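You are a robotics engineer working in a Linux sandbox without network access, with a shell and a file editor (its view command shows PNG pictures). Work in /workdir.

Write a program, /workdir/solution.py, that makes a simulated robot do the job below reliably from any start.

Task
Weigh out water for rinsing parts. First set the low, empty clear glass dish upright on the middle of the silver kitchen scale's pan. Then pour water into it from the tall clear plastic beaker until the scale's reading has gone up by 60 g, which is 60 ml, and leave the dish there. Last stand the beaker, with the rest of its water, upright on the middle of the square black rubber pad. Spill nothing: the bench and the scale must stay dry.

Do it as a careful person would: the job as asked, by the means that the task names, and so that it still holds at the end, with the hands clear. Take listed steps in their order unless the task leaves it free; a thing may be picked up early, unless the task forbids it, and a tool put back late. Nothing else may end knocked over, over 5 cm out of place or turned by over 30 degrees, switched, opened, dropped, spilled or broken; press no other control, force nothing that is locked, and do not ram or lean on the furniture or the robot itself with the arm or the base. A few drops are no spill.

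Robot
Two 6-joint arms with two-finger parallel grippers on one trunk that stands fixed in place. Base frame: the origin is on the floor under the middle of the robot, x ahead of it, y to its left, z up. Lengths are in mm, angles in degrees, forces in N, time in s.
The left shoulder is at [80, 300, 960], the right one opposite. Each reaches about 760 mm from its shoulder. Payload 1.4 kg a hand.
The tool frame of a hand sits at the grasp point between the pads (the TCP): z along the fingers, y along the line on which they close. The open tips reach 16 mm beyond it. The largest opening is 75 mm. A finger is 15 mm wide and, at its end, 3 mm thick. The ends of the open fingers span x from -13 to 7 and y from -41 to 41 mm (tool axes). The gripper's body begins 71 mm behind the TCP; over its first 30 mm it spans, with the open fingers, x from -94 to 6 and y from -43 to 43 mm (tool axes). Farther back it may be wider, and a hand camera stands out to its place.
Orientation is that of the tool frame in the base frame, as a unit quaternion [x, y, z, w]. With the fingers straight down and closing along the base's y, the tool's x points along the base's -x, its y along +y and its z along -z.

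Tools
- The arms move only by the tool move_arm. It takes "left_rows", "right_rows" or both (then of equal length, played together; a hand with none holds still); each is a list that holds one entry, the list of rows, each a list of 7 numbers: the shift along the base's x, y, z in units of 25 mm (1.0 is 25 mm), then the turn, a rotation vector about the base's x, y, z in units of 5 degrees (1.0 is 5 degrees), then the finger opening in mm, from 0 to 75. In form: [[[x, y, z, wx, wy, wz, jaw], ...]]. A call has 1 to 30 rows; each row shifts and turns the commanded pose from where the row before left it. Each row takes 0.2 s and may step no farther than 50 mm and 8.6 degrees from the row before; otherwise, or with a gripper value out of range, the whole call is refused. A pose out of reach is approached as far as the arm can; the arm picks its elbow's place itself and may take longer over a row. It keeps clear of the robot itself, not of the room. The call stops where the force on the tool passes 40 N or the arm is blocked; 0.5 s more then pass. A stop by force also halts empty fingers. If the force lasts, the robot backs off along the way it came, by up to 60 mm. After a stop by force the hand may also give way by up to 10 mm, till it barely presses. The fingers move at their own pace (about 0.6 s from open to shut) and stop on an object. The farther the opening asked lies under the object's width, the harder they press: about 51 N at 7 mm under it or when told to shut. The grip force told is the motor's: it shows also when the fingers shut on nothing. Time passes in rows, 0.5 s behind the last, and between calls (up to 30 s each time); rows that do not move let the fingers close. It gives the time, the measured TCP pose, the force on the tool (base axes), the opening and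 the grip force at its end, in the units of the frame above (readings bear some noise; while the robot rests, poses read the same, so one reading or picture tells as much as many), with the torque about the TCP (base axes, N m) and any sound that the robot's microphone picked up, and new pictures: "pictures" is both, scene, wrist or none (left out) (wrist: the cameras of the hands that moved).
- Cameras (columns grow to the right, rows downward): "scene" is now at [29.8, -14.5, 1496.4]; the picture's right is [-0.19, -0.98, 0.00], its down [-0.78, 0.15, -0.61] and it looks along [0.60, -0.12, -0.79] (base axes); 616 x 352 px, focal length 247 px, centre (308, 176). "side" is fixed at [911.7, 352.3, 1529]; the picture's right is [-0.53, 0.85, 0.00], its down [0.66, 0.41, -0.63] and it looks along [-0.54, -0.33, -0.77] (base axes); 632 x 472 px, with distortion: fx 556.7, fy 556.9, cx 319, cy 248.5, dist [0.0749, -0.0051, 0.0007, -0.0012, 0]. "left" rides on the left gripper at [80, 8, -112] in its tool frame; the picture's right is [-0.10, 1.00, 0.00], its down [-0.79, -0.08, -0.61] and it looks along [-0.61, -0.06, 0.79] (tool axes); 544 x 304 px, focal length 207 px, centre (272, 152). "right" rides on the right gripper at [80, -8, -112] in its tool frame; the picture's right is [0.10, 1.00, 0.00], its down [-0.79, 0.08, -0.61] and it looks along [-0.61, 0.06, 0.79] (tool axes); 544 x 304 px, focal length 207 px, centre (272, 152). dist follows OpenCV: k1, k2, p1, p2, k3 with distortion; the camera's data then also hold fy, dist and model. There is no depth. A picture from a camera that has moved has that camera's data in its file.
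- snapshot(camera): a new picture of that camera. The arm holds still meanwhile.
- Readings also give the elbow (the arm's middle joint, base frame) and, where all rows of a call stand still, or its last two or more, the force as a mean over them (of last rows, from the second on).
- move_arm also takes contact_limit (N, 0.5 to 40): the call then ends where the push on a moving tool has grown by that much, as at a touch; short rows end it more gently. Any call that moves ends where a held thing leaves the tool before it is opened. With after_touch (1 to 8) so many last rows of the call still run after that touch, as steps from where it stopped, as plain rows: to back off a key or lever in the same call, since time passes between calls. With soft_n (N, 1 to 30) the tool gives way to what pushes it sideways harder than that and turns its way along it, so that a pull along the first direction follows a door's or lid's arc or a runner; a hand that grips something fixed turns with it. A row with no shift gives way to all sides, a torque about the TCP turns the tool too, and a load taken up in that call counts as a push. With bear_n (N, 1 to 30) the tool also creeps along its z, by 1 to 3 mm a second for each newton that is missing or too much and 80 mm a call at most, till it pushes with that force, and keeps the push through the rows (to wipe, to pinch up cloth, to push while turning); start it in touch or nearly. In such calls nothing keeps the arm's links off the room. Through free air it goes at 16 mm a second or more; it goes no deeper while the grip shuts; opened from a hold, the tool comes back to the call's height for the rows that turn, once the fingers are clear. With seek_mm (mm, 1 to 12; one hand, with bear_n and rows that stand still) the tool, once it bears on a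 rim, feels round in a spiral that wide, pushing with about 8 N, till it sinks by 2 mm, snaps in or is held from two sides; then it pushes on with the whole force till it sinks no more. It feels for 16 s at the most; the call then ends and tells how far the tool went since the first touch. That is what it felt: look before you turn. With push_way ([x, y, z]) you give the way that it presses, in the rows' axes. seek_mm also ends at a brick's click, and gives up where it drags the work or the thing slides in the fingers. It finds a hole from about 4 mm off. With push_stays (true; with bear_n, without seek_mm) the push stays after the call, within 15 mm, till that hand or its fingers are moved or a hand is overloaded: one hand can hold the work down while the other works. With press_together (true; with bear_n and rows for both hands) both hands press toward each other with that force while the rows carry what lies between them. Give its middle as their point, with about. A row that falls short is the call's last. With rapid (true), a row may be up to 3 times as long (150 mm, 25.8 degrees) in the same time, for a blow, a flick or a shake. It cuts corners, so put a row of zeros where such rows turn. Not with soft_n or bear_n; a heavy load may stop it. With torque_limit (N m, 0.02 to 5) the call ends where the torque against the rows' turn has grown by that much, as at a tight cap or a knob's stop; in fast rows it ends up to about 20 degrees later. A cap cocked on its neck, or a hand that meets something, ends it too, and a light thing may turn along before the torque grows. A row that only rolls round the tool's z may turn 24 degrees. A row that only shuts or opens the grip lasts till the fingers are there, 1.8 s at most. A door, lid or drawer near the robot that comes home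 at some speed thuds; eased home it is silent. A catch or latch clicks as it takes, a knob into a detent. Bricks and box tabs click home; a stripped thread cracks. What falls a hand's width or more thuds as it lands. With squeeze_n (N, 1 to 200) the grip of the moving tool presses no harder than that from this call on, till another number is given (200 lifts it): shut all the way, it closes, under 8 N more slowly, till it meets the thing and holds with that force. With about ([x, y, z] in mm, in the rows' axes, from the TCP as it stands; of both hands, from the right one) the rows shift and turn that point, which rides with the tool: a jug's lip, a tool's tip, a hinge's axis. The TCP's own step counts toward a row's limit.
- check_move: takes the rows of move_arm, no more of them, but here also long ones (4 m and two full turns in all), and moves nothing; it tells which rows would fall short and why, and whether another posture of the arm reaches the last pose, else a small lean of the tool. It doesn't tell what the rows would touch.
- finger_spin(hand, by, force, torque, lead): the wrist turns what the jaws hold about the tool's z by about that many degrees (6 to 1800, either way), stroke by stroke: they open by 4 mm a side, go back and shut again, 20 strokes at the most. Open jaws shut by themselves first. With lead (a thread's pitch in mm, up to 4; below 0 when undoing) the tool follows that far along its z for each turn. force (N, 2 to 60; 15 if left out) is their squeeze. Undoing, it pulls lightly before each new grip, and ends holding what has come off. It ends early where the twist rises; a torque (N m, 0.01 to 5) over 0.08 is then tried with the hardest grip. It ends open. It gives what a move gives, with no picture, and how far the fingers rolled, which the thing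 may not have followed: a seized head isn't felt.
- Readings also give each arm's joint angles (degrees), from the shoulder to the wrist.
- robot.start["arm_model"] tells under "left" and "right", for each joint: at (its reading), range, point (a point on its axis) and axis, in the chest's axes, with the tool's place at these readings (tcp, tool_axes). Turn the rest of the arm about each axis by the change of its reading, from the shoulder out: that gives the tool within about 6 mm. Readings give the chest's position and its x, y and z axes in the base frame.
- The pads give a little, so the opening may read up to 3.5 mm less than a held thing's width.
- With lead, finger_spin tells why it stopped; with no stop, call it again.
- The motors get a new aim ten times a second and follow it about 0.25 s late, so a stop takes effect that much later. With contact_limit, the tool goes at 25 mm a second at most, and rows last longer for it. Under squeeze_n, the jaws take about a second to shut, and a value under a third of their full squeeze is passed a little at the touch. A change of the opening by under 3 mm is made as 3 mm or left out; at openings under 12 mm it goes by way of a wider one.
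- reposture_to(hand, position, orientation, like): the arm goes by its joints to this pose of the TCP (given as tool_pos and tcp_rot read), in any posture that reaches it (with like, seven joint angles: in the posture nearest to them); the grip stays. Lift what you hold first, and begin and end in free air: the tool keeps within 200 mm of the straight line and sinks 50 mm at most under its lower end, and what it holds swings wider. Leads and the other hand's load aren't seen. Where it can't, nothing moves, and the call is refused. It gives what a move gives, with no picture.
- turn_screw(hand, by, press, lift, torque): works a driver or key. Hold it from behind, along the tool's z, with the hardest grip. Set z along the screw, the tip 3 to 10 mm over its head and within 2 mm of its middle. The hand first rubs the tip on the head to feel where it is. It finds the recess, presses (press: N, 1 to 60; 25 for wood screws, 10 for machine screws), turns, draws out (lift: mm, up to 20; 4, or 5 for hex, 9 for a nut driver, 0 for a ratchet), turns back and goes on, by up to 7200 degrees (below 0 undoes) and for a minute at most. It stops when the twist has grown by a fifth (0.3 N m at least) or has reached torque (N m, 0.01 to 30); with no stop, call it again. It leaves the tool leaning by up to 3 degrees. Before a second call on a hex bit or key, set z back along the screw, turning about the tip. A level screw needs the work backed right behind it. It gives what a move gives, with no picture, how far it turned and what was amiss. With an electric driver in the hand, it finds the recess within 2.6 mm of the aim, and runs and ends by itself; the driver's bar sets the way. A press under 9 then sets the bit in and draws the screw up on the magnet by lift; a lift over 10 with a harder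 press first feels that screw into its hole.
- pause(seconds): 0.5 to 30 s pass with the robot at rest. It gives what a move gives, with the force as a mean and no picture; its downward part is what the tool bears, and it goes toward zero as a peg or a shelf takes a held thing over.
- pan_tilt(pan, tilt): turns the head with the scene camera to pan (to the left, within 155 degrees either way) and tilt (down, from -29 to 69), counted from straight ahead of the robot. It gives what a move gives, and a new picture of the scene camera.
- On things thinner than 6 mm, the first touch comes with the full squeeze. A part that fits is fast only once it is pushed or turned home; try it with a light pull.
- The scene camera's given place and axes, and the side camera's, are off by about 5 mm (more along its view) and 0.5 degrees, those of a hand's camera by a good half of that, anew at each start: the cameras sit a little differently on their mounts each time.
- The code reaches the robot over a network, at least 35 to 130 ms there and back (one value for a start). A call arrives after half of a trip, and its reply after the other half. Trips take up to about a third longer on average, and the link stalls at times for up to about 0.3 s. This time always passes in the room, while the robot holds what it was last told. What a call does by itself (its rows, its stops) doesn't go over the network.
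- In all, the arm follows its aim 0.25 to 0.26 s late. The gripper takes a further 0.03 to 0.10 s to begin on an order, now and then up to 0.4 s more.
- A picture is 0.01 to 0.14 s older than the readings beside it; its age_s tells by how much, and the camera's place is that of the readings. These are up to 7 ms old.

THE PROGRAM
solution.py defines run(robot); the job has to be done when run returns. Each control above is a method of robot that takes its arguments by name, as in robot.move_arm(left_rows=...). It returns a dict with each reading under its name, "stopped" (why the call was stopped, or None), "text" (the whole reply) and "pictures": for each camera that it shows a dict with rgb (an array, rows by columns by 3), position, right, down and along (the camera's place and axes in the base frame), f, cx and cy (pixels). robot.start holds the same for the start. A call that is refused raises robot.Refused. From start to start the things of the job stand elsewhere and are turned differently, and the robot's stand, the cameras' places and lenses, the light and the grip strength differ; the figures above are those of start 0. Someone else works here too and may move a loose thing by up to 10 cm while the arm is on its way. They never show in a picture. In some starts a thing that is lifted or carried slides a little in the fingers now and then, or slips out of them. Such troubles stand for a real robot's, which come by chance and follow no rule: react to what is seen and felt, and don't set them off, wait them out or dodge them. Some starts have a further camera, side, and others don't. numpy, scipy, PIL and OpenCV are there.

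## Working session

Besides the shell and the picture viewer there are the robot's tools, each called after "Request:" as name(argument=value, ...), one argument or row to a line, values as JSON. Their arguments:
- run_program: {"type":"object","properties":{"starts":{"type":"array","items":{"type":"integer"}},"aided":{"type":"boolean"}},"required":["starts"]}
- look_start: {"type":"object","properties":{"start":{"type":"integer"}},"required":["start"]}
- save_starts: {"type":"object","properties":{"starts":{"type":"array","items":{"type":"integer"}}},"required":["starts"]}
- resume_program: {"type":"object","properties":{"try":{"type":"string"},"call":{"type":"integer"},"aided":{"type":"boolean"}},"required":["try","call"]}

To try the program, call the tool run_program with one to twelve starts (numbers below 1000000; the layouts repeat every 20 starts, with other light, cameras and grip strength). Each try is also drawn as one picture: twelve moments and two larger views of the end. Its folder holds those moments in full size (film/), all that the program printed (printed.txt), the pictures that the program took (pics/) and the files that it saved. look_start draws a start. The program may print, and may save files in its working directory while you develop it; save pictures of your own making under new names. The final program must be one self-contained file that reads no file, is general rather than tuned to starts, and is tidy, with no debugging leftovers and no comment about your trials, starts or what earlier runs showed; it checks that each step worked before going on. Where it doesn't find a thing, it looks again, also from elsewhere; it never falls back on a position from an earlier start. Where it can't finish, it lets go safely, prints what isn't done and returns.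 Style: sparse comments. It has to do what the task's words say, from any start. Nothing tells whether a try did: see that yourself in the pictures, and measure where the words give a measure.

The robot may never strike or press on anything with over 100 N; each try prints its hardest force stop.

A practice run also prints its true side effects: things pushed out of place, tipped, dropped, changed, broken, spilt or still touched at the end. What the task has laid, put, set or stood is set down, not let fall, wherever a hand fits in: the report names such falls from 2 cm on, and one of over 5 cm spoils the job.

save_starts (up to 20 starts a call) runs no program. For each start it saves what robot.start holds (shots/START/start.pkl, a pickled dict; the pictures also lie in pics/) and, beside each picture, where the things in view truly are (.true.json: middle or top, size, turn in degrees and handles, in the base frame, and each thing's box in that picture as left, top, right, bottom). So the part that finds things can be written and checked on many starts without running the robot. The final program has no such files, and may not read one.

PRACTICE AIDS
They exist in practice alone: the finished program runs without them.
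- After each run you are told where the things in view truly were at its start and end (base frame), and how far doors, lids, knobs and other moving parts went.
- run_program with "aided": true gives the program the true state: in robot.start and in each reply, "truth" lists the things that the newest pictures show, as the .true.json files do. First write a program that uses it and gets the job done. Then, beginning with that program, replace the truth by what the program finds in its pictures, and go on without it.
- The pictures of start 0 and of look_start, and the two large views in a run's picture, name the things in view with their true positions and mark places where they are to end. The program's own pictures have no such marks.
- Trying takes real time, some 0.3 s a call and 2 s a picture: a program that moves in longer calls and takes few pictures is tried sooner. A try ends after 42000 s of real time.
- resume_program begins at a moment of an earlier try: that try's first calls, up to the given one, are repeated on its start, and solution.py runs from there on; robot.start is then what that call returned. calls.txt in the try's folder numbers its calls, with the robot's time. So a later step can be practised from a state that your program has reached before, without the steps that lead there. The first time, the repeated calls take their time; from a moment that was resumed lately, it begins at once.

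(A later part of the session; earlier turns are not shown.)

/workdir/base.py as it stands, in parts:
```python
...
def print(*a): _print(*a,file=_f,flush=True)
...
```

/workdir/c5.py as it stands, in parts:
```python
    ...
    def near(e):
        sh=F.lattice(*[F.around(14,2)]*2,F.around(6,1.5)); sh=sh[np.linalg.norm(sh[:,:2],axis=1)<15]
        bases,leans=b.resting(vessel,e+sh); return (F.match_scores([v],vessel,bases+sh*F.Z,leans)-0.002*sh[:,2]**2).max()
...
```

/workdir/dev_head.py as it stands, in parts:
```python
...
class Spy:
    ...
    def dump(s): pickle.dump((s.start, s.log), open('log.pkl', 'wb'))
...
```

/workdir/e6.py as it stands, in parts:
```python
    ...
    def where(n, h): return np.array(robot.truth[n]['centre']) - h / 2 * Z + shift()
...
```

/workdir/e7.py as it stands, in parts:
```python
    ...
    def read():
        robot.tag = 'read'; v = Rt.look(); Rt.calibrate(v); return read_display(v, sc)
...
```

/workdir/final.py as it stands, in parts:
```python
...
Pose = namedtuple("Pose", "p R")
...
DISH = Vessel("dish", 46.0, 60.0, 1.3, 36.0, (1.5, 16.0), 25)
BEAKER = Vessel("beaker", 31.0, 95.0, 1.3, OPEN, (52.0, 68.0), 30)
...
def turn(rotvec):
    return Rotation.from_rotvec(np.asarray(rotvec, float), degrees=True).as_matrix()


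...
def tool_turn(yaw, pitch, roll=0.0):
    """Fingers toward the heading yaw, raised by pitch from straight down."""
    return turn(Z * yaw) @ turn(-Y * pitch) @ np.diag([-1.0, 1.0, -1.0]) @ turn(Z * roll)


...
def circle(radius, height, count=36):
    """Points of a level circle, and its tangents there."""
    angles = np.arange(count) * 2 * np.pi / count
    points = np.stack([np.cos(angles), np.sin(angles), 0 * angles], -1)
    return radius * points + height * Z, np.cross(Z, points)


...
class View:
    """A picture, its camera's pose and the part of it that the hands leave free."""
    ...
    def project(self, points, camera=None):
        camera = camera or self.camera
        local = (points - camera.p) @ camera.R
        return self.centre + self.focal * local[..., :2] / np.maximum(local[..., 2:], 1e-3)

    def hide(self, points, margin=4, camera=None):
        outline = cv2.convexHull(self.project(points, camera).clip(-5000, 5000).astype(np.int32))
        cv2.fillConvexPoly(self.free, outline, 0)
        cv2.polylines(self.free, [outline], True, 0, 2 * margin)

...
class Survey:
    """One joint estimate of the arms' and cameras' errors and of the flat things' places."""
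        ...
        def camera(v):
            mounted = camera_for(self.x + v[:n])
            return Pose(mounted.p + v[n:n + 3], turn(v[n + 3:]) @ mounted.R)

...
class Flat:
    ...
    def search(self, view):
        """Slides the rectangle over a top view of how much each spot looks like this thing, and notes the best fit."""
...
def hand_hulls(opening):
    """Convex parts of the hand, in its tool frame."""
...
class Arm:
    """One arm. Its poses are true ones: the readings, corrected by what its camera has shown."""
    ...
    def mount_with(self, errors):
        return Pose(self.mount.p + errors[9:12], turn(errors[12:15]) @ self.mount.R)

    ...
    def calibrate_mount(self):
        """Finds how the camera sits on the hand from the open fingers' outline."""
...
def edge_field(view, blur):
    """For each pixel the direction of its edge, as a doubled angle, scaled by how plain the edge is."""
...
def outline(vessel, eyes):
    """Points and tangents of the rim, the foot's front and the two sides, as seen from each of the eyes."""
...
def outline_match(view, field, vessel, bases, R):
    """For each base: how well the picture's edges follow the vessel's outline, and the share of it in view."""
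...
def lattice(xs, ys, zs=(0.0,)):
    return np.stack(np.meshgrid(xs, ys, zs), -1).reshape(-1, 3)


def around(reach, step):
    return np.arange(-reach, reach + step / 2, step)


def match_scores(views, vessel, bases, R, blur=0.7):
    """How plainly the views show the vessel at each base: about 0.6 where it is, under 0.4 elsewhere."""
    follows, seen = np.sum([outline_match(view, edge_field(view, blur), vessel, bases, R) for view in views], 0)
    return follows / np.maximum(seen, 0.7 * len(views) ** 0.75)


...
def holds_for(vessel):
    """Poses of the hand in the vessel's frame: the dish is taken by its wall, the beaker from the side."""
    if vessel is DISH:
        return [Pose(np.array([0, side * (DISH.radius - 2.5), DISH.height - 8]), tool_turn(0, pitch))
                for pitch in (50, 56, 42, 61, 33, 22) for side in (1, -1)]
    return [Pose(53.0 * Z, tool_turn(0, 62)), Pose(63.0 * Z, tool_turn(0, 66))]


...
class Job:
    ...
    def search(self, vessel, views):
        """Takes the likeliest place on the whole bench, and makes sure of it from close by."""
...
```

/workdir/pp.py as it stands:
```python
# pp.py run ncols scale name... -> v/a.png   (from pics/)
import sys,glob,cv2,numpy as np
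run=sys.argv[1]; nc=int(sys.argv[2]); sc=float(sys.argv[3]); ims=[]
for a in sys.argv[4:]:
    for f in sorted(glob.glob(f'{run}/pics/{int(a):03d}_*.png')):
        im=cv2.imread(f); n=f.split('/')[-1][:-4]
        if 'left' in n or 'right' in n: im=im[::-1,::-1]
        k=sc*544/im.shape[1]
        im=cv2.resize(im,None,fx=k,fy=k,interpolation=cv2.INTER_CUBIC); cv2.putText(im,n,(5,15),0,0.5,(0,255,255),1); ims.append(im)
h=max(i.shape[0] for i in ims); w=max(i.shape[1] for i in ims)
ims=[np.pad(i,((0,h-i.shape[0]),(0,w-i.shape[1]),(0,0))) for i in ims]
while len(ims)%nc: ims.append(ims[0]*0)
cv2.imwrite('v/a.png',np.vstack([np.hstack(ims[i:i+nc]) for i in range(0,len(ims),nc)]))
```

```bash
cd /workdir && cat runs/028_start302/pics/138_left.json; echo; sed -n '/^class View/,/^class Survey/p' src/b_view.py | head -90; sed -n 1,22p src/c_arm.py
```

```text
{"position": [573.4, 284.5, 838.5], "right": [0.7432, 0.6646, 0.077], "down": [-0.1953, 0.1055, 0.9751], "along": [0.6399, -0.7397, 0.2082], "f": 207.3, "cx": 272.0, "cy": 152.0, "age_s": 0.035}
class View:
    """A picture, its camera's pose and the part of it that the hands leave free."""

    def __init__(self, picture, distant=False):
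        self.distant, self.edge_noise = distant, 2.5 if distant else 1.5
        self.rgb = picture["rgb"].astype(np.float32)
        axes = np.array([picture["right"], picture["down"], picture["along"]]).T
        self.camera = Pose(np.array(picture["position"], float), Rotation.from_matrix(axes).as_matrix())
        self.focal = picture["f"]
        self.centre = np.array([picture["cx"], picture["cy"]]) - 0.5
        self.planes = cv2.split(self.rgb + 15)
        self.free = np.pad(np.ones(np.subtract(self.rgb.shape[:2], 8), np.float32), 4)

    def project(self, points, camera=None):
        camera = camera or self.camera
        local = (points - camera.p) @ camera.R
        return self.centre + self.focal * local[..., :2] / np.maximum(local[..., 2:], 1e-3)

    def hide(self, points, margin=4, camera=None):
        outline = cv2.convexHull(self.project(points, camera).clip(-5000, 5000).astype(np.int32))
        cv2.fillConvexPoly(self.free, outline, 0)
        cv2.polylines(self.free, [outline], True, 0, 2 * margin)

    def hide_vessel(self, vessel, base):
        self.hide(base + np.vstack([circle(vessel.radius + 4, z)[0] for z in (0, vessel.height)]), 2)


def edge_normals(place, edge):
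    pixels = place(edge, edge.points)
    tangent = place(edge, edge.points + edge.tangents) - pixels
    normal = tangent[..., ::-1] * [-1, 1]
    return pixels, normal / (np.linalg.norm(normal, axis=-1, keepdims=True) + 1e-9)


def match_edge(view, place, edge, reach):
    """Looks across each point of a model edge for the picture's edge."""
    pixels, normal = edge_normals(place, edge)
    offsets = np.arange(-reach - 1, reach + 1.01, 0.5)
    line = pixels[:, None] + normal[:, None] * offsets[:, None]
    side = normal[:, None, ::-1] * [-1, 1]
    profile = sum(sample(view.planes[edge.channel], line + k * side) for k in (-1, 0, 1)) + 1
    inner, outer, offsets = profile[:, :-4], profile[:, 4:], offsets[2:-2]
    steps = edge.sign * (inner - outer) / profile.mean(1, keepdims=True)
    best = np.argmax(steps * np.exp(-0.5 * (offsets / reach) ** 2), 1).clip(1, len(offsets) - 2)
    before, peak, after = (steps[np.arange(len(best)), best + k] for k in (-1, 0, 1))
    fraction = np.clip(0.5 * (before - after) / np.minimum(before - 2 * peak + after, -1e-6), -1, 1)
    found = pixels + normal * (offsets[best] + 0.5 * fraction)[:, None]
    seen = sample(view.free, pixels) > 0.99
    good = seen & (peak > 0.1)
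    return edge.points[good], found[good], normal[good], seen.sum()


def fit_edges(view, placer, edges, x, covariance, reaches):
    """Finds the x (prior: zero, covariance) for which placer(x) lays the edges on those of the picture."""
    prior = np.linalg.inv(covariance)
    for reach in reaches:
        matches = [match_edge(view, placer(x), edge, reach) for edge in edges]

        def misfit(v):
            place = placer(v)
            return np.concatenate([((place(edge, points) - found) * normal).sum(1)
                                   for edge, (points, found, normal, _) in zip(edges, matches)])

        for _ in range(3):
            error, J = jacobian(misfit, x)
            weight = 1 / (1 + (error / (0.3 * reach)) ** 2) / view.edge_noise ** 2
            information = J.T @ (J * weight[:, None]) + prior
            x = x - np.linalg.solve(information, J.T @ (weight * error) + prior @ x)
    return Fit(x, np.linalg.inv(information), int((np.abs(error) < 1).sum()), sum(m[3] for m in matches))


def rough_turn(view, camera, flats):
    """The turn of the camera that brings the outlines nearest to where the picture has them."""
    tilts = np.arange(-10.5, 11, 0.75)
    turns = np.array(list(itertools.product(tilts, tilts, np.arange(-9, 10, 1.5))))
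    score = np.zeros(len(turns))
    for flat in flats:
        local = (flat.to_world(flat.edge.points[::2]) - camera.p) @ camera.R
        ahead = local[:, 2] > 30
        normal = 3 * edge_normals(lambda _, p: view.project(flat.to_world(p)), flat.edge)[1][::2][ahead]
        local = local[ahead] @ turn(turns)
        pixels = view.centre + view.focal * local[..., :2] / np.maximum(local[..., 2:], 1)
        image = cv2.GaussianBlur(np.log(view.planes[flat.edge.channel]), (0, 0), 1.5)
        step = flat.edge.sign * (sample(image, pixels - normal) - sample(image, pixels + normal))
        score += (np.tanh(step / 0.4) * sample(view.free, pixels)).sum(1)
    return camera.R @ turns[score.argmax()]


class Survey:
def finger_edges():
    outer = np.array([(6.5, 38.9, 15.8), (6.5, 44.1, -12.9), (6.5, 60.6, -52.0)])
    lines = [(outer[0], outer[1]), (outer[1], outer[2]), (np.array([-40.5, 37.5, -33.5]), np.array([-4.5, 37.5, 17.9]))]
    edges = []
    for side, (a, b) in itertools.product((1, -1), lines):
        a, b = a * [1, side, 1], b * [1, side, 1]
        tangent = side * (a - b) / np.linalg.norm(a - b)
        edges.append(Edge(a + np.linspace(0.1, 0.9, 14)[:, None] * (b - a), np.tile(tangent, (14, 1)), 1, -1, None))
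    return edges


def hand_hulls(opening):
    """Convex parts of the hand, in its tool frame."""
    w = opening / 2
    finger = np.array([(7, w, 16), (-8, w, 16), (7, w + 2, 16), (7, w + 23, -52), (7, w + 23, -78), (7, w, -78),
                       (-62, w, -65), (-62, w + 20, -65)])
    body = np.array([(x, y, z) for x in (7, -94) for y in (-43, 43) for z in (-71, -110)] +
                    [(7, y, -62) for y in (-43, 43)], float)
    return [finger, finger * [1, -1, 1], body]


class Arm:
```

```bash
cd /workdir && cat > e20.py <<'P'
# offline look at find_held on frames of a pure run
import sys,json,glob,cv2,numpy as np
exec(open('final.py').read())
def load(run,n):
    f=glob.glob(f'{run}/pics/{n:03d}_*.json')[0]; d=json.load(open(f)); d['rgb']=cv2.imread(f[:-5]+'.png')[...,::-1].copy(); return View(d),f.split('_')[-1][:-5]
def mount(side):
    s=1 if side=='left' else -1
    R=Rotation.from_matrix(np.array([[-0.10*s,1,0],[-0.79,-0.08*s,-0.61],[-0.61,-0.06*s,0.79]]).T).as_matrix()
    return Pose(np.array([80,8*s,-112.]),R)
def prep(run,n):
    view,side=load(run,n); m=mount(side)
    R=view.camera.R@m.R.T; hand=Pose(view.camera.p-R@m.p,R)
    for hull in hand_hulls(61): view.hide(hull,camera=m)
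    return view,hand
if __name__=='__main__':
    run=sys.argv[1]; planned=holds_for(BEAKER)[int(sys.argv[2])]; ims=[]
    for n in map(int,sys.argv[3:]):
        view,hand=prep(run,n)
        R = hand.R @ planned.R.T
        slides = lattice(around(12, 2), around(4, 1), np.arange(-7, BEAKER.height + 10 - planned.p[2]))
        holds = planned.p + slides
        sc = match_scores([view], BEAKER, hand.p - holds @ R.T, R)- slides[:, :2] ** 2 @ [0.0005, 0.002]
        zs=np.unique(holds[:,2]); prof=np.array([sc[holds[:,2]==z].max() for z in zs])
        pk=[i for i in range(len(zs)) if prof[i]==prof[max(i-4,0):i+5].max()]
        print(n,'hand z %.0f'%hand.p[2],[(holds[holds[:,2]==zs[i]][sc[holds[:,2]==zs[i]].argmax()].tolist(),round(float(prof[i]),2)) for i in pk])
        im=view.rgb[...,::-1].astype(np.uint8).copy(); im=cv2.resize(im,None,fx=2,fy=2,interpolation=cv2.INTER_CUBIC)
        b=hand.p-R@holds[sc.argmax()]
        pts=outline(BEAKER,((view.camera.p-b)@R)[None])[0][0]@R.T+b
        for p in view.project(pts): cv2.circle(im,tuple((2*p+.5).round().astype(int).tolist()),1,(0,0,255),-1)
        ims.append(im[::-1,::-1][:,330:800])
    cv2.imwrite('v/a.png',np.hstack(ims))
P
python3 e20.py runs/028_start302 0 117 119 121 124 126 128 130 133 136 138 142 145 150; python3 e20.py runs/028_start302 0 133 136 138 142 >/dev/null
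```

```text
117 hand z 819 [([0.0, 2.0, 46.0], 0.49), ([-2.0, 1.0, 62.0], 0.09), ([0.0, 1.0, 70.0], 0.08), ([-2.0, 1.0, 79.0], 0.1), ([0.0, 1.0, 87.0], 0.12), ([2.0, 1.0, 94.0], 0.1), ([0.0, 1.0, 104.0], 0.07)]
119 hand z 819 [([2.0, 0.0, 47.0], 0.45), ([-4.0, 0.0, 62.0], 0.1), ([0.0, -1.0, 70.0], 0.11), ([-6.0, 0.0, 81.0], 0.1), ([-4.0, 0.0, 89.0], 0.12), ([-6.0, 0.0, 98.0], 0.17), ([-2.0, -1.0, 104.0], 0.12)]
121 hand z 851 [([-8.0, 0.0, 46.0], 0.33), ([-2.0, 0.0, 68.0], 0.18), ([0.0, -1.0, 93.0], 0.2), ([-2.0, 1.0, 99.0], 0.15)]
124 hand z 852 [([0.0, -1.0, 46.0], 0.34), ([0.0, 0.0, 69.0], 0.14), ([-6.0, 0.0, 93.0], 0.17)]
126 hand z 853 [([0.0, -2.0, 46.0], 0.44), ([2.0, 1.0, 69.0], 0.19), ([-4.0, 0.0, 86.0], 0.16), ([-4.0, 0.0, 93.0], 0.2)]
128 hand z 852 [([0.0, -1.0, 47.0], 0.3), ([2.0, 0.0, 86.0], 0.13), ([-4.0, 0.0, 92.0], 0.17)]
130 hand z 851 [([8.0, 3.0, 47.0], 0.34), ([-8.0, -1.0, 54.0], 0.36), ([-4.0, 0.0, 86.0], 0.15), ([-4.0, 0.0, 95.0], 0.2)]
133 hand z 858 [([2.0, -1.0, 46.0], 0.27), ([-4.0, -1.0, 57.0], 0.32), ([-2.0, -1.0, 78.0], 0.06), ([0.0, -1.0, 86.0], 0.13), ([-2.0, -1.0, 95.0], 0.26)]
136 hand z 861 [([8.0, 3.0, 47.0], 0.25), ([0.0, -3.0, 60.0], 0.19), ([-4.0, 0.0, 66.0], 0.2), ([-6.0, 0.0, 76.0], 0.08), ([-8.0, 0.0, 86.0], 0.18), ([-6.0, 1.0, 94.0], 0.26)]
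138 hand z 862 [([6.0, 3.0, 48.0], 0.25), ([0.0, 3.0, 63.0], 0.18), ([-4.0, -1.0, 91.0], 0.17), ([-4.0, 0.0, 98.0], 0.27)]
142 hand z 906 [([-12.0, -1.0, 52.0], 0.26), ([-6.0, -3.0, 64.0], 0.2), ([-10.0, -2.0, 73.0], 0.09), ([-10.0, -2.0, 81.0], 0.08), ([-8.0, -2.0, 90.0], 0.21), ([-4.0, -4.0, 98.0], 0.26)]
145 hand z 905 [([8.0, 4.0, 47.0], 0.23), ([-10.0, -1.0, 74.0], 0.25), ([-4.0, -1.0, 89.0], 0.18), ([-2.0, 1.0, 98.0], 0.21)]
150 hand z 880 [([-4.0, -1.0, 60.0], 0.4), ([-10.0, 0.0, 72.0], 0.07), ([-2.0, -1.0, 80.0], 0.09), ([-8.0, 0.0, 89.0], 0.16), ([-4.0, -1.0, 98.0], 0.21)]
```

View /workdir/v/a.png

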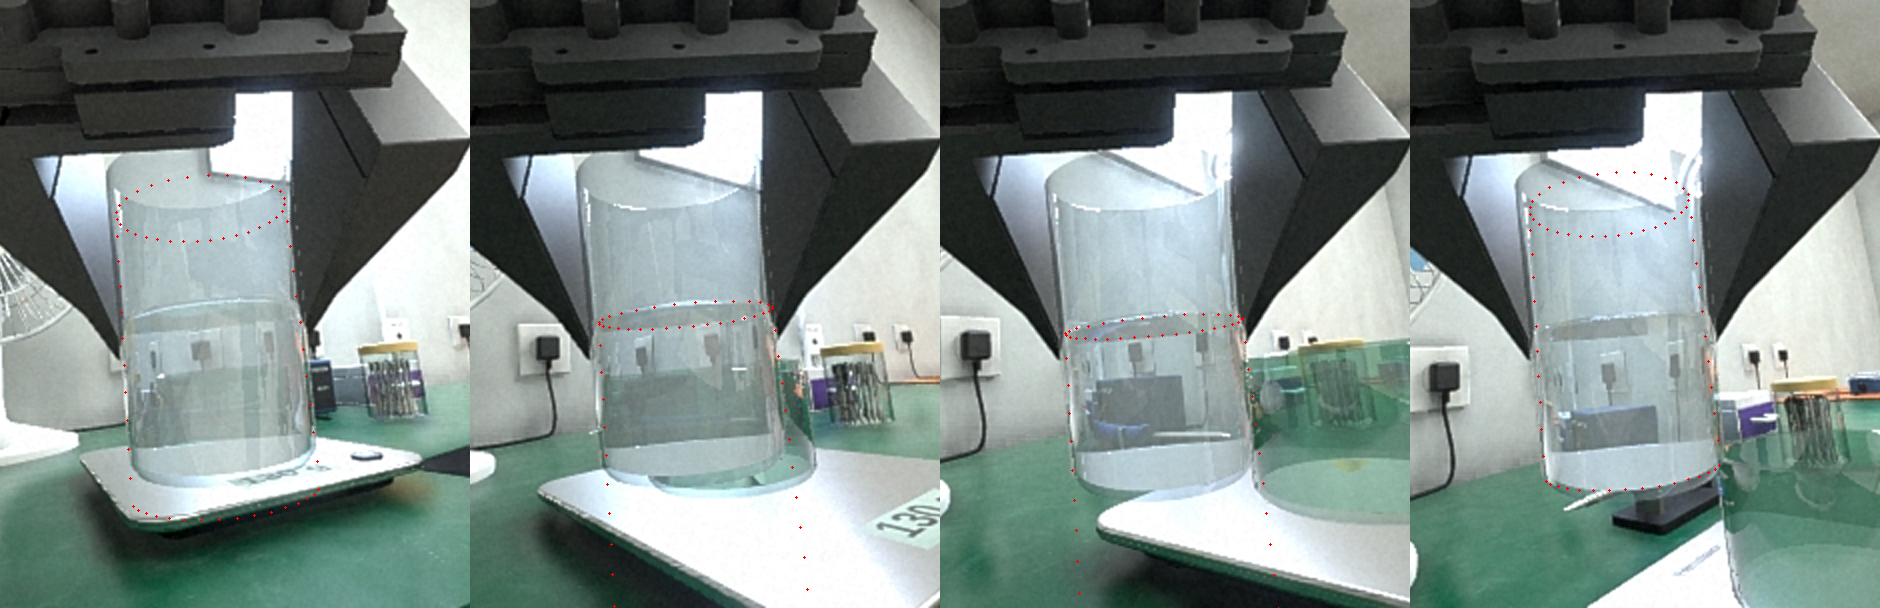

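```bash
cd /workdir && cat > e21.py <<'P'
# builds held.pkl: frames of check_hold with the hand's frame as world
import sys,glob,re,pickle,numpy as np
exec(open('final.py').read())
out=[]
for run in sorted(glob.glob('runs/02[0-7]*')):
    try: st,log=pickle.load(open(run+'/log.pkl','rb'))
    except Exception: continue
    L=open(run+'/dbg.txt').read().split('\n')
    class R:
        start=st
        def snapshot(s,camera): return next(r for t,n,k,r in log if n=='snapshot' and k['camera']==camera)
    sv=Survey(); arms={s:Arm(R(),s,sv) for s in('left','right')}
    for a in arms.values(): a.calibrate_mount()
    seq=None
    for l in L:
        m=re.match(r'take (\w+) (\w+) \S+ \[(.*?)\] (\d+)',l)
        if m:
            seq=dict(run=run,vessel=m[1],side=m[2],p=np.array(m[3].split(),float),pitch=int(m[4]),frames=[]); a=arms[m[2]]; mt=a.mount_with(a.errors); seq['mount']=(mt.p,mt.R); out.append(seq)
        m=re.match(r'(dish|beaker) (\d+) held ([\d.-]+) ([\d.-]+) \[(.*?)\] w (\S+)',l)
        if m:
            e=re.search(r'err \[(.*?)\] tilt (\S+)',l); r=log[int(m[2])-1][3]
            if seq['side'] not in r.get('pictures',{}): continue
            p=dict(r['pictures'][seq['side']])
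            seq['frames'].append(dict(n=int(m[2]),pic=p,w=float(m[6]),est=np.array(m[5].split(),float),err=np.array(e[1].split(),float) if e else None,tilt=float(e[2]) if e else None,tag=log[int(m[2])-1][0]))
out=[s for s in out if s['frames']]
pickle.dump(out,open('held.pkl','wb')); print(len(out),sum(len(s['frames']) for s in out),sum(f['err'] is not None for s in out for f in s['frames']))
P
python3 e21.py; ls -la held.pkl; free -g | head -2
```

```text
212 1756 1756
-rw-r--r-- 1 agent agent 872195124 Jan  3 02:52 held.pkl
               total        used        free      shared  buff/cache   available
Mem:               3           0           1           0           1           3
```

```bash
cd /workdir && cat > e22.py <<'P'
import os; os.environ['OMP_NUM_THREADS']='1'; os.environ['OPENBLAS_NUM_THREADS']='1'
import sys,pickle,numpy as np,time
exec(open('final.py').read()); cv2.setNumThreads(1)
seqs=pickle.load(open('held.pkl','rb')); k=int(sys.argv[1]); seqs=[(i,s) for i,s in enumerate(seqs) if i%2==k]; res={}
TILTS=(-8,-4,0,4,8)
for i,s in seqs:
    v=DISH if s['vessel']=='dish' else BEAKER; planned=Pose(s['p'],tool_turn(0,s['pitch'])); m=Pose(*s['mount'])
    for j,f in enumerate(s['frames']):
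        view=View(f['pic']); view.camera=m
        for hull in hand_hulls(f['w']): view.hide(hull,camera=m)
        field=edge_field(view,0.7)
        xs,ys,zs=around(14,2),around(4,2),np.arange(-14,v.height+10-planned.p[2])
        slides=lattice(xs,ys,zs); holds=planned.p+slides; S=[]
        for t in TILTS:
            R=planned.R.T@turn(np.array([0,t,0.]))
            fo,se=outline_match(view,field,v,-holds@R.T,R); S.append((fo/np.maximum(se,0.7)).reshape(len(ys),len(xs),len(zs)))
        res[i,j]=np.array(S,np.float16)
pickle.dump(res,open(f'heldS{k}.pkl','wb'))
P
python3 - <<'P'
import pickle
s=pickle.load(open('/workdir/held.pkl','rb'))
for q in s:
    for f in q['frames']: f.pop('pic')
pickle.dump(s,open('/workdir/heldM.pkl','wb'))
P
time (python3 e22.py 0 & sleep 20; python3 e22.py 1; wait)
```

```text
real	4m23.785s
user	6m33.920s
sys	0m46.158s
```

```bash
cd /workdir && cat > e23.py <<'P'
import pickle,numpy as np
M=pickle.load(open('heldM.pkl','rb')); S={**pickle.load(open('heldS0.pkl','rb')),**pickle.load(open('heldS1.pkl','rb'))}
xs,ys,T=np.arange(-14,15,2.),np.arange(-4,5,2.),np.array([-8,-4,0,4,8.])
def prof(i,j,kx=0.0005,ky=0.002,kt=0.0005,tilts=True):
    a=S[i,j].astype(float)-kx*xs[None,None,:,None]**2-ky*ys[None,:,None,None]**2-(kt if tilts else 1)*T[:,None,None,None]**2
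    zs=M[i]['p'][2]-14+np.arange(a.shape[3]); return zs,a
if __name__=='__main__':
  for ves in('beaker','dish'):
   for tilts in (False,True):
    rows=[]
    for i,s in enumerate(M):
        if s['vessel']!=ves: continue
        for j,f in enumerate(s['frames']):
            if 'dose' in f['tag']: tz=f['est'][2]
            else: tz=f['est'][2]+f['err'][2]
            zs,a=prof(i,j,tilts=tilts); p=a.max((0,1,2)); near=np.abs(zs-tz)<=7
            if not near.any(): continue
            far=np.abs(zs-tz)>14
            b=np.unravel_index(np.where(near,a,-9).argmax(),a.shape)
            rows.append((p[near].max(),p[far].max() if far.any() else 0,zs[far][p[far].argmax()] if far.any() else 0,tz,zs[b[3]],T[b[0]],xs[b[2]],i,j,'dose' in f['tag']))
    r=np.array(rows); print(ves,tilts,len(r),'true pct',np.percentile(r[:,0],[0,1,5,25,50]).round(2),'false pct',np.percentile(r[:,1],[50,90,99,100]).round(2),'margin',np.percentile(r[:,0]-r[:,1],[0,1,5,25]).round(2))
    nd=r[r[:,9]==0]; print('  z err',(nd[:,4]-nd[:,3]).mean().round(1),(nd[:,4]-nd[:,3]).std().round(1),'tilt hist',np.unique(r[:,5],return_counts=True)[1],'slid true',np.percentile(r[r[:,3]>68,0],[0,5,25,50]).round(2) if (r[:,3]>68).any() else '')
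    if tilts:
        for q in r[np.argsort(r[:,0]-r[:,1])[:12]]: print('   ',M[int(q[7])]['run'],M[int(q[7])]['frames'][int(q[8])]['n'],q[:7].round(2),q[9])
P
python3 e23.py
```

```text
beaker False 1464 true pct [0.16 0.24 0.31 0.41 0.46] false pct [0.19 0.26 0.32 0.37] margin [-0.04  0.03  0.09  0.22]
  z err 0.2 1.8 tilt hist [1464] slid true [0.21 0.29 0.33 0.35]
beaker True 1464 true pct [0.24 0.32 0.37 0.44 0.49] false pct [0.21 0.28 0.36 0.44] margin [-0.03  0.07  0.11  0.23]
  z err 0.6 2.0 tilt hist [132 639 663  30] slid true [0.25 0.33 0.37 0.41]
    runs/021_start133 112 [  0.29   0.32 102.    53.1   53.    -8.     4.  ] 0.0
    runs/022_start131 133 [ 0.33  0.35 62.   79.2  80.    0.   -2.  ] 0.0
    runs/023_start139 140 [  0.33   0.31  49.    96.6   94.     4.   -10.  ] 0.0
    runs/022_start131 136 [ 0.35  0.33 61.   78.2  73.   -4.    4.  ] 0.0
    runs/022_start131 139 [ 0.33  0.31 61.   80.4  79.   -4.    2.  ] 0.0
    runs/026_start220 75 [ 0.4   0.37 39.   80.7  81.    4.   -2.  ] 0.0
    runs/026_start220 170 [ 0.38  0.35 60.   82.5  82.   -8.   -2.  ] 0.0
    runs/022_start124 370 [ 0.32  0.28 64.   83.   81.    0.   -4.  ] 0.0
    runs/023_start139 184 [  0.41   0.37 101.    50.6   54.     0.    -6.  ] 0.0
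    runs/027_start222 68 [ 0.34  0.29 79.   94.2  91.   -4.   -2.  ] 0.0
    runs/022_start124 1033 [ 0.33  0.28 42.   57.8  58.   -8.   -6.  ] 0.0
    runs/021_start133 110 [  0.41   0.36 102.    53.9   57.     0.    -4.  ] 0.0
dish False 291 true pct [0.37 0.39 0.45 0.56 0.6 ] false pct [0.22 0.28 0.33 0.45] margin [0.1  0.16 0.21 0.32]
  z err -0.5 1.8 tilt hist [291] slid true 
dish True 291 true pct [0.42 0.45 0.5  0.56 0.61] false pct [0.25 0.3  0.35 0.45] margin [0.11 0.17 0.23 0.31]
  z err -0.9 2.0 tilt hist [ 13  34 238   6] slid true 
    runs/021_start120 83 [ 0.48  0.37 51.   65.4  59.    0.   -2.  ] 0.0
    runs/021_start133 44 [ 0.45  0.31 39.   53.1  53.    0.    0.  ] 0.0
    runs/023_start142 38 [ 0.43  0.27 67.   52.2  51.    0.    0.  ] 0.0
    runs/023_start142 44 [ 0.42  0.26 39.   53.7  52.    0.    4.  ] 0.0
    runs/023_start142 33 [ 0.49  0.3  68.   52.4  46.   -8.    4.  ] 0.0
    runs/026_start228 34 [ 0.47  0.27 38.   53.9  53.   -4.   -2.  ] 0.0
    runs/026_start208 35 [ 0.53  0.33 39.   58.6  56.    0.    4.  ] 0.0
    runs/020_start120 31 [ 0.49  0.28 68.   53.4  52.    0.    0.  ] 0.0
    runs/021_start136 45 [ 0.48  0.27 38.   52.6  51.   -8.   -2.  ] 0.0
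    runs/026_start236 43 [ 0.53  0.32 39.   54.3  53.   -4.    2.  ] 0.0
    runs/021_start132 38 [ 0.48  0.26 69.   49.6  49.    0.    2.  ] 0.0
    runs/026_start236 37 [ 0.51  0.29 38.   52.9  52.   -4.    4.  ] 0.0
```

```bash
cd /workdir && cat > e24.py <<'P'
from e23 import *
def track(i,jump,up,tilts,least,lo,kt=0.0005,kx=0.0005):
    s=M[i]; last=s['p'][2]; out=[]
    for j,f in enumerate(s['frames']):
        zs,a=prof(i,j,tilts=tilts,kt=kt,kx=kx); p=a.max((0,1,2)); p[zs<s['p'][2]-lo]=-9
        p=p-np.interp(zs-last,[-12,-4,4,12],[up,0,0,jump])
        if p.max()>least: last=zs[p.argmax()]
        out.append(last)
    return out
def truth(s):
    t=[]
    for f in s['frames']: t.append(f['est'][2]+(0 if 'dose' in f['tag'] else f['err'][2]))
    return np.array(t)
if __name__=='__main__':
  for par in [(0.02,0.08,False,0.25,7),(0.02,0.08,True,0.25,12),(0.05,0.08,True,0.25,12),(0.07,0.08,True,0.25,12),(0.07,0.08,True,0.2,12),(0.09,0.08,True,0.2,12),(0.12,0.12,True,0.15,12),(0.07,0.12,True,0.2,12),(0.07,0.08,False,0.15,12)]:
    bad=[];E=[]
    for i,s in enumerate(M):
        z=np.array(track(i,*par)); t=truth(s); e=z-t; E+=list(e[np.abs(e)<9])
        bad+=[(s['run'][5:],f['n'],int(a),int(b)) for f,a,b in zip(s['frames'],z,t) if abs(a-b)>=9]
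    print(par,len(bad),np.std(E).round(2),bad[:14])
P
python3 e24.py
```

```text
(0.02, 0.08, False, 0.25, 7) 5 1.78 [('021_start132', 141, 52, 42), ('022_start131', 133, 62, 79), ('022_start131', 136, 61, 78), ('022_start131', 139, 61, 80), ('023_start133', 72, 97, 138)]
(0.02, 0.08, True, 0.25, 12) 3 2.02 [('021_start133', 112, 102, 53), ('022_start131', 133, 62, 79), ('023_start133', 72, 98, 138)]
(0.05, 0.08, True, 0.25, 12) 4 2.05 [('022_start131', 133, 62, 79), ('022_start131', 136, 61, 78), ('022_start131', 139, 61, 80), ('023_start133', 72, 98, 138)]
(0.07, 0.08, True, 0.25, 12) 8 2.04 [('022_start131', 133, 61, 79), ('022_start131', 136, 61, 78), ('022_start131', 139, 61, 80), ('023_start133', 72, 98, 138), ('023_start139', 137, 57, 94), ('023_start139', 140, 49, 96), ('023_start139', 142, 49, 96), ('023_start139', 144, 49, 96)]
(0.07, 0.08, True, 0.2, 12) 4 2.03 [('022_start131', 133, 61, 79), ('022_start131', 136, 61, 78), ('022_start131', 139, 61, 80), ('023_start133', 72, 98, 138)]
(0.09, 0.08, True, 0.2, 12) 4 2.03 [('022_start131', 133, 61, 79), ('022_start131', 136, 61, 78), ('022_start131', 139, 61, 80), ('023_start133', 72, 98, 138)]
(0.12, 0.12, True, 0.15, 12) 8 2.04 [('022_start124', 370, 58, 83), ('022_start131', 133, 61, 79), ('022_start131', 136, 61, 78), ('022_start131', 139, 61, 80), ('022_start131', 145, 58, 78), ('023_start133', 72, 98, 138), ('023_start139', 103, 48, 93), ('023_start139', 137, 61, 94)]
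(0.07, 0.12, True, 0.2, 12) 4 2.03 [('022_start131', 133, 61, 79), ('022_start131', 136, 61, 78), ('022_start131', 139, 61, 80), ('023_start133', 72, 98, 138)]
(0.07, 0.08, False, 0.15, 12) 9 1.74 [('022_start124', 812, 49, 91), ('022_start131', 133, 61, 79), ('022_start131', 136, 61, 78), ('022_start131', 139, 61, 80), ('022_start131', 628, 42, 55), ('022_start131', 631, 43, 55), ('022_start131', 634, 42, 54), ('023_start133', 69, 54, 96), ('023_start133', 72, 51, 138)]
```

```bash
cd /workdir && cat > e25.py <<'P'
from e20 import *
import pickle
def calibrated(run,side):
    n=2 if side=='left' else 5
    view,_=load(run,n); m=mount(side)
    st=pickle.load(open('runs/027_start223/log.pkl','rb'))[0]
    class R: start=st
    sv=Survey(); a=Arm(R(),side,sv); a.snapshot=lambda:view; a.calibrate_mount(); return a.mount_with(a.errors)
run=sys.argv[1]; planned=holds_for(BEAKER)[int(sys.argv[2])]; ims=[]; ms={s:calibrated(run,s) for s in('left','right')}
for n in map(int,sys.argv[3:]):
    view,side=load(run,n); m=ms[side]; view.camera=m
    for hull in hand_hulls(61): view.hide(hull,camera=m)
    slides=lattice(around(14,2),around(4,2),np.arange(-14,105-planned.p[2])); holds=planned.p+slides; best=[]
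    T=(-12,-8,-4,0,4,8); Rs=[planned.R.T@turn(np.array([0,t,0.])) for t in T]
    sc=np.array([match_scores([view],BEAKER,-holds@R.T,R)-slides[:,:2]**2@[0.0005,0.002]-0.0005*t*t for t,R in zip(T,Rs)])
    zs=np.unique(holds[:,2]); prof=np.array([sc[:,holds[:,2]==z].max() for z in zs])
    pk=sorted([i for i in range(len(zs)) if prof[i]==prof[max(i-4,0):i+5].max()],key=lambda i:-prof[i])[:3]
    k,b=np.unravel_index(sc.argmax(),sc.shape)
    print(n,holds[b],T[k],[(int(zs[i]),round(float(prof[i]),2)) for i in pk])
    im=view.rgb[...,::-1].astype(np.uint8).copy(); im=cv2.resize(im,None,fx=2,fy=2,interpolation=cv2.INTER_CUBIC); R=Rs[k]; b=-R@holds[b]
    pts=outline(BEAKER,((view.camera.p-b)@R)[None])[0][0]@R.T+b
    for p in view.project(pts): cv2.circle(im,tuple((2*p+.5).round().astype(int).tolist()),1,(0,0,255),-1)
    ims.append(im[::-1,::-1][:,370:760])
while len(ims)%4: ims.append(ims[0]*0)
cv2.imwrite('v/a.png',np.vstack([np.hstack(ims[i:i+4]) for i in range(0,len(ims),4)]))
P
python3 e25.py runs/028_start302 0 117 119 121 124 126 128 130 133 136 138 142 145 150; echo; python3 e25.py runs/028_start301 0 197 206 208 212 233 235 238 240 242; echo;  python3 e25.py runs/028_start309 0 118 121 124 161 164 168 170 204 206 209 211 213 215 217 221 225 231 233 235
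```

```text
117 [-4.  2. 45.] 0 [(45, 0.52), (95, 0.15), (89, 0.13)]
119 [-4.  0. 46.] 0 [(46, 0.53), (95, 0.16), (89, 0.15)]
121 [-6.  0. 46.] 0 [(46, 0.49), (97, 0.21), (69, 0.17)]
124 [-6.  0. 46.] 0 [(46, 0.47), (94, 0.19), (70, 0.13)]
126 [-6.  0. 48.] -4 [(48, 0.46), (97, 0.22), (91, 0.21)]
128 [-6.  0. 46.] 0 [(46, 0.38), (95, 0.2), (58, 0.17)]
130 [-4.  0. 50.] -8 [(50, 0.41), (93, 0.21)]
133 [-6.  0. 47.] -4 [(47, 0.41), (58, 0.33), (96, 0.26)]
136 [-6.  0. 47.] -4 [(47, 0.34), (41, 0.31), (95, 0.25)]
138 [-6.  0. 51.] -8 [(51, 0.35), (42, 0.32), (100, 0.27)]
142 [-6.  0. 51.] -8 [(51, 0.33), (96, 0.3), (65, 0.2)]
145 [-6.  0. 51.] -8 [(51, 0.31), (73, 0.28), (95, 0.25)]
150 [-4.  0. 61.] 0 [(61, 0.39), (96, 0.22), (46, 0.17)]

197 [12.  0. 51.] -4 [(51, 0.34), (58, 0.29), (45, 0.29)]
206 [10.  0. 52.] -4 [(52, 0.34), (45, 0.26), (87, 0.09)]
208 [12.  0. 51.] -4 [(51, 0.31), (57, 0.29), (45, 0.25)]
212 [-2.  0. 61.] 0 [(61, 0.33), (51, 0.32), (45, 0.25)]
233 [-2.  2. 53.] 0 [(53, 0.48), (72, 0.15), (96, 0.1)]
235 [-4.  0. 52.] 0 [(52, 0.48), (71, 0.23), (97, 0.12)]
238 [-2.  0. 73.] 0 [(73, 0.59), (53, 0.36), (100, 0.25)]
240 [-2.  0. 73.] 0 [(73, 0.59), (53, 0.35), (104, 0.2)]
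242 [-10.   2. 104.] -4 [(104, 0.34), (92, 0.15), (83, 0.15)]

118 [-6.  0. 54.] 0 [(54, 0.5), (46, 0.4), (100, 0.19)]
121 [-8.  0. 90.] 4 [(90, 0.39), (77, 0.3), (67, 0.29)]
124 [ 0.  0. 98.] 0 [(98, 0.21), (80, 0.2), (89, 0.19)]
161 [-8.  0. 51.] 0 [(51, 0.46), (45, 0.4), (93, 0.2)]
164 [-8.  0. 51.] 0 [(51, 0.47), (97, 0.16), (73, 0.09)]
168 [-14.   2.  90.] -4 [(90, 0.47), (39, 0.19), (68, 0.17)]
170 [-14.   2.  90.] -4 [(90, 0.52), (40, 0.23), (68, 0.19)]
204 [-8.  0. 52.] 0 [(52, 0.58), (74, 0.23), (97, 0.2)]
206 [-8.  0. 76.] 0 [(76, 0.56), (103, 0.17), (96, 0.15)]
209 [-10.   0.  74.] 4 [(74, 0.49), (60, 0.25), (104, 0.15)]
211 [-10.   0.  74.] 4 [(74, 0.58), (103, 0.16), (45, 0.12)]
213 [-10.   0.  74.] 4 [(74, 0.51), (68, 0.35), (100, 0.16)]
215 [-6.  0. 76.] 0 [(76, 0.62), (100, 0.2), (51, 0.13)]
217 [-10.   0.  74.] 4 [(74, 0.52), (68, 0.33), (62, 0.31)]
221 [-8.  0. 76.] 4 [(76, 0.52), (61, 0.3), (94, 0.15)]
225 [-8.  0. 76.] 4 [(76, 0.55), (62, 0.29), (92, 0.19)]
231 [-10.   0.  74.] 4 [(74, 0.47), (63, 0.3), (87, 0.3)]
233 [-4.  0. 79.] -4 [(79, 0.51), (66, 0.25), (54, 0.16)]
235 [-6.  0. 80.] 4 [(80, 0.49), (104, 0.29), (39, 0.11)]
```

```bash
cd /workdir && cat > e26.py <<'P'
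from e24 import *
def track2(i,jump,up,kt=0.0005,kx=0.0005,lo=12,T_ok=(0,1,2,3,4),x0=0,near=None):
    s=M[i]; out=[]; merit=None; last=s['p'][2]
    for j,f in enumerate(s['frames']):
        a=S[i,j].astype(float); zs=s['p'][2]-14+np.arange(a.shape[3])
        prior=kx*(xs[None,None,:,None]-x0)**2+0.002*ys[None,:,None,None]**2+kt*T[:,None,None,None]**2+0*a
        prior[...,zs<s['p'][2]-lo]=9; prior[[k for k in range(5) if k not in T_ok]]=9
        c=np.interp(zs-last,[-12,-4,4,12],[up,near or jump,near or jump,jump])
        if merit is None: merit=-prior-np.interp(zs-last,[-12,-4,4,12],[up,0,0,up])
        else: merit=np.maximum(merit-merit.max(),-prior-c)
        merit=merit+a; b=np.unravel_index(merit.argmax(),a.shape); last=zs[b[3]]; out.append((last,xs[b[2]],ys[b[1]],T[b[0]]))
    return np.array(out)
if __name__=='__main__':
  for par in [dict(jump=0.04,up=0.1),dict(jump=0.06,up=0.1),dict(jump=0.08,up=0.12),dict(jump=0.1,up=0.15),dict(jump=0.06,up=0.1,T_ok=(2,)),dict(jump=0.06,up=0.1,T_ok=(0,1,2,3)),dict(jump=0.06,up=0.1,kx=0.0002),dict(jump=0.06,up=0.1,kx=0.0002,kt=0.0002),dict(jump=0.06,up=0.1,kt=0.001),dict(jump=0.06,up=0.06)]:
    bad=[];E=[];D=[]
    for i,s in enumerate(M):
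        o=track2(i,**par); z=o[:,0]; t=truth(s); e=z-t; E+=list(e[np.abs(e)<9]); D+=list(np.abs(np.diff(o[:,1])))
        bad+=[(s['run'][5:8]+s['run'][-3:],f['n'],int(a),int(b)) for f,a,b in zip(s['frames'],z,t) if abs(a-b)>=9]
    print(par,len(bad),np.mean(E).round(2),np.std(E).round(2),'dx',np.mean(D).round(2),bad[:12])
P
python3 e26.py
```

```text
{'jump': 0.04, 'up': 0.1} 2 0.42 2.03 dx 1.14 [('022131', 133, 62, 79), ('023133', 72, 99, 138)]
{'jump': 0.06, 'up': 0.1} 2 0.4 2.04 dx 1.08 [('022131', 133, 62, 79), ('023133', 72, 41, 138)]
{'jump': 0.08, 'up': 0.12} 2 0.4 2.03 dx 1.02 [('022131', 133, 62, 79), ('023133', 72, 99, 138)]
{'jump': 0.1, 'up': 0.15} 2 0.42 2.05 dx 0.98 [('022131', 133, 62, 79), ('023133', 72, 99, 138)]
{'jump': 0.06, 'up': 0.1, 'T_ok': (2,)} 9 -0.09 1.72 dx 1.05 [('021133', 112, 100, 53), ('022131', 133, 62, 79), ('022131', 136, 61, 78), ('022131', 139, 61, 80), ('022131', 496, 45, 55), ('022131', 628, 42, 55), ('022131', 631, 42, 55), ('022131', 634, 42, 54), ('023133', 72, 98, 138)]
{'jump': 0.06, 'up': 0.1, 'T_ok': (0, 1, 2, 3)} 2 0.4 2.04 dx 1.08 [('022131', 133, 62, 79), ('023133', 72, 41, 138)]
{'jump': 0.06, 'up': 0.1, 'kx': 0.0002} 2 0.44 2.06 dx 1.2 [('022131', 133, 62, 79), ('023133', 72, 102, 138)]
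{'jump': 0.06, 'up': 0.1, 'kx': 0.0002, 'kt': 0.0002} 2 0.46 2.09 dx 1.21 [('022131', 133, 62, 79), ('023133', 72, 102, 138)]
{'jump': 0.06, 'up': 0.1, 'kt': 0.001} 2 0.37 2.0 dx 1.06 [('022131', 133, 62, 79), ('023133', 72, 41, 138)]
{'jump': 0.06, 'up': 0.06} 2 0.4 2.05 dx 1.08 [('022131', 133, 62, 79), ('023133', 72, 41, 138)]
```

```bash
cd /workdir && python3 - <<'P'
import glob,re,pickle,numpy as np
rows=[]
for f in sorted(glob.glob('runs/02[3-7]*/dbg.txt')):
    L=open(f).read().split('\n'); ref=None; prev=''; first=True
    for l in L:
        m=re.match(r'dish (\d+) spot ([\d.-]+) \[(.*?)\] err \[(.*?)\]',l)
        if m:
            b=np.array(m[3].split(),float); e=np.array(m[4].split(),float)
            if prev.startswith('beaker') and 'held' in prev and prev.split()[1]==m[1]:
                rows.append((f[5:17],int(m[1]),float(m[2]),e-ref,e,first)); first=False
            else: ref=e; first=True
        prev=l
D=np.array([r[3] for r in rows]); E=np.array([r[4] for r in rows]); F=np.array([r[5] for r in rows])
print(len(D),np.percentile(np.linalg.norm(D[:,:2],axis=1),[50,90,99,100]).round(1),'first',np.percentile(np.linalg.norm(D[F,:2],axis=1),[50,90,100]).round(1),E.mean(0).round(1),E.std(0).round(1),np.percentile([r[2] for r in rows],[0,1,10,50]))
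for r in sorted(rows,key=lambda r:-np.linalg.norm(r[3][:2]))[:8]: print(r)
P
python3 pp.py runs/028_start309 2 1.5 97 221 225 231
```

```text
162 [2.9 5.3 7.3 7.6] first [3.8 6.3 7.6] [-1.3  0.2  0. ] [1.5 2.5 0. ] [0.4   0.41  0.451 0.54 ]
('026_start223', 114, 0.58, array([-7.5, -1.5,  0. ]), array([-9.5, -2. ,  0. ]), True)
('026_start215', 79, 0.47, array([ 0. , -7.5,  0. ]), array([ 0., -9.,  0.]), True)
('023_start139', 242, 0.52, array([-6.5,  3.1,  0. ]), array([-4. ,  2.1,  0. ]), False)
('023_start139', 254, 0.4, array([-7. ,  1.1,  0. ]), array([-4.5,  0.1,  0. ]), False)
('027_start226', 85, 0.44, array([-1.5,  6.5,  0. ]), array([-1.5,  6.5,  0. ]), True)
('027_start222', 116, 0.53, array([ 1.5, -6. ,  0. ]), array([-0.5, -5. ,  0. ]), True)
('023_start146', 81, 0.55, array([-1.,  6.,  0.]), array([-2.,  5.,  0.]), True)
('023_start143', 109, 0.66, array([-2.5,  5.5,  0. ]), array([-1.5,  4. ,  0. ]), False)
```

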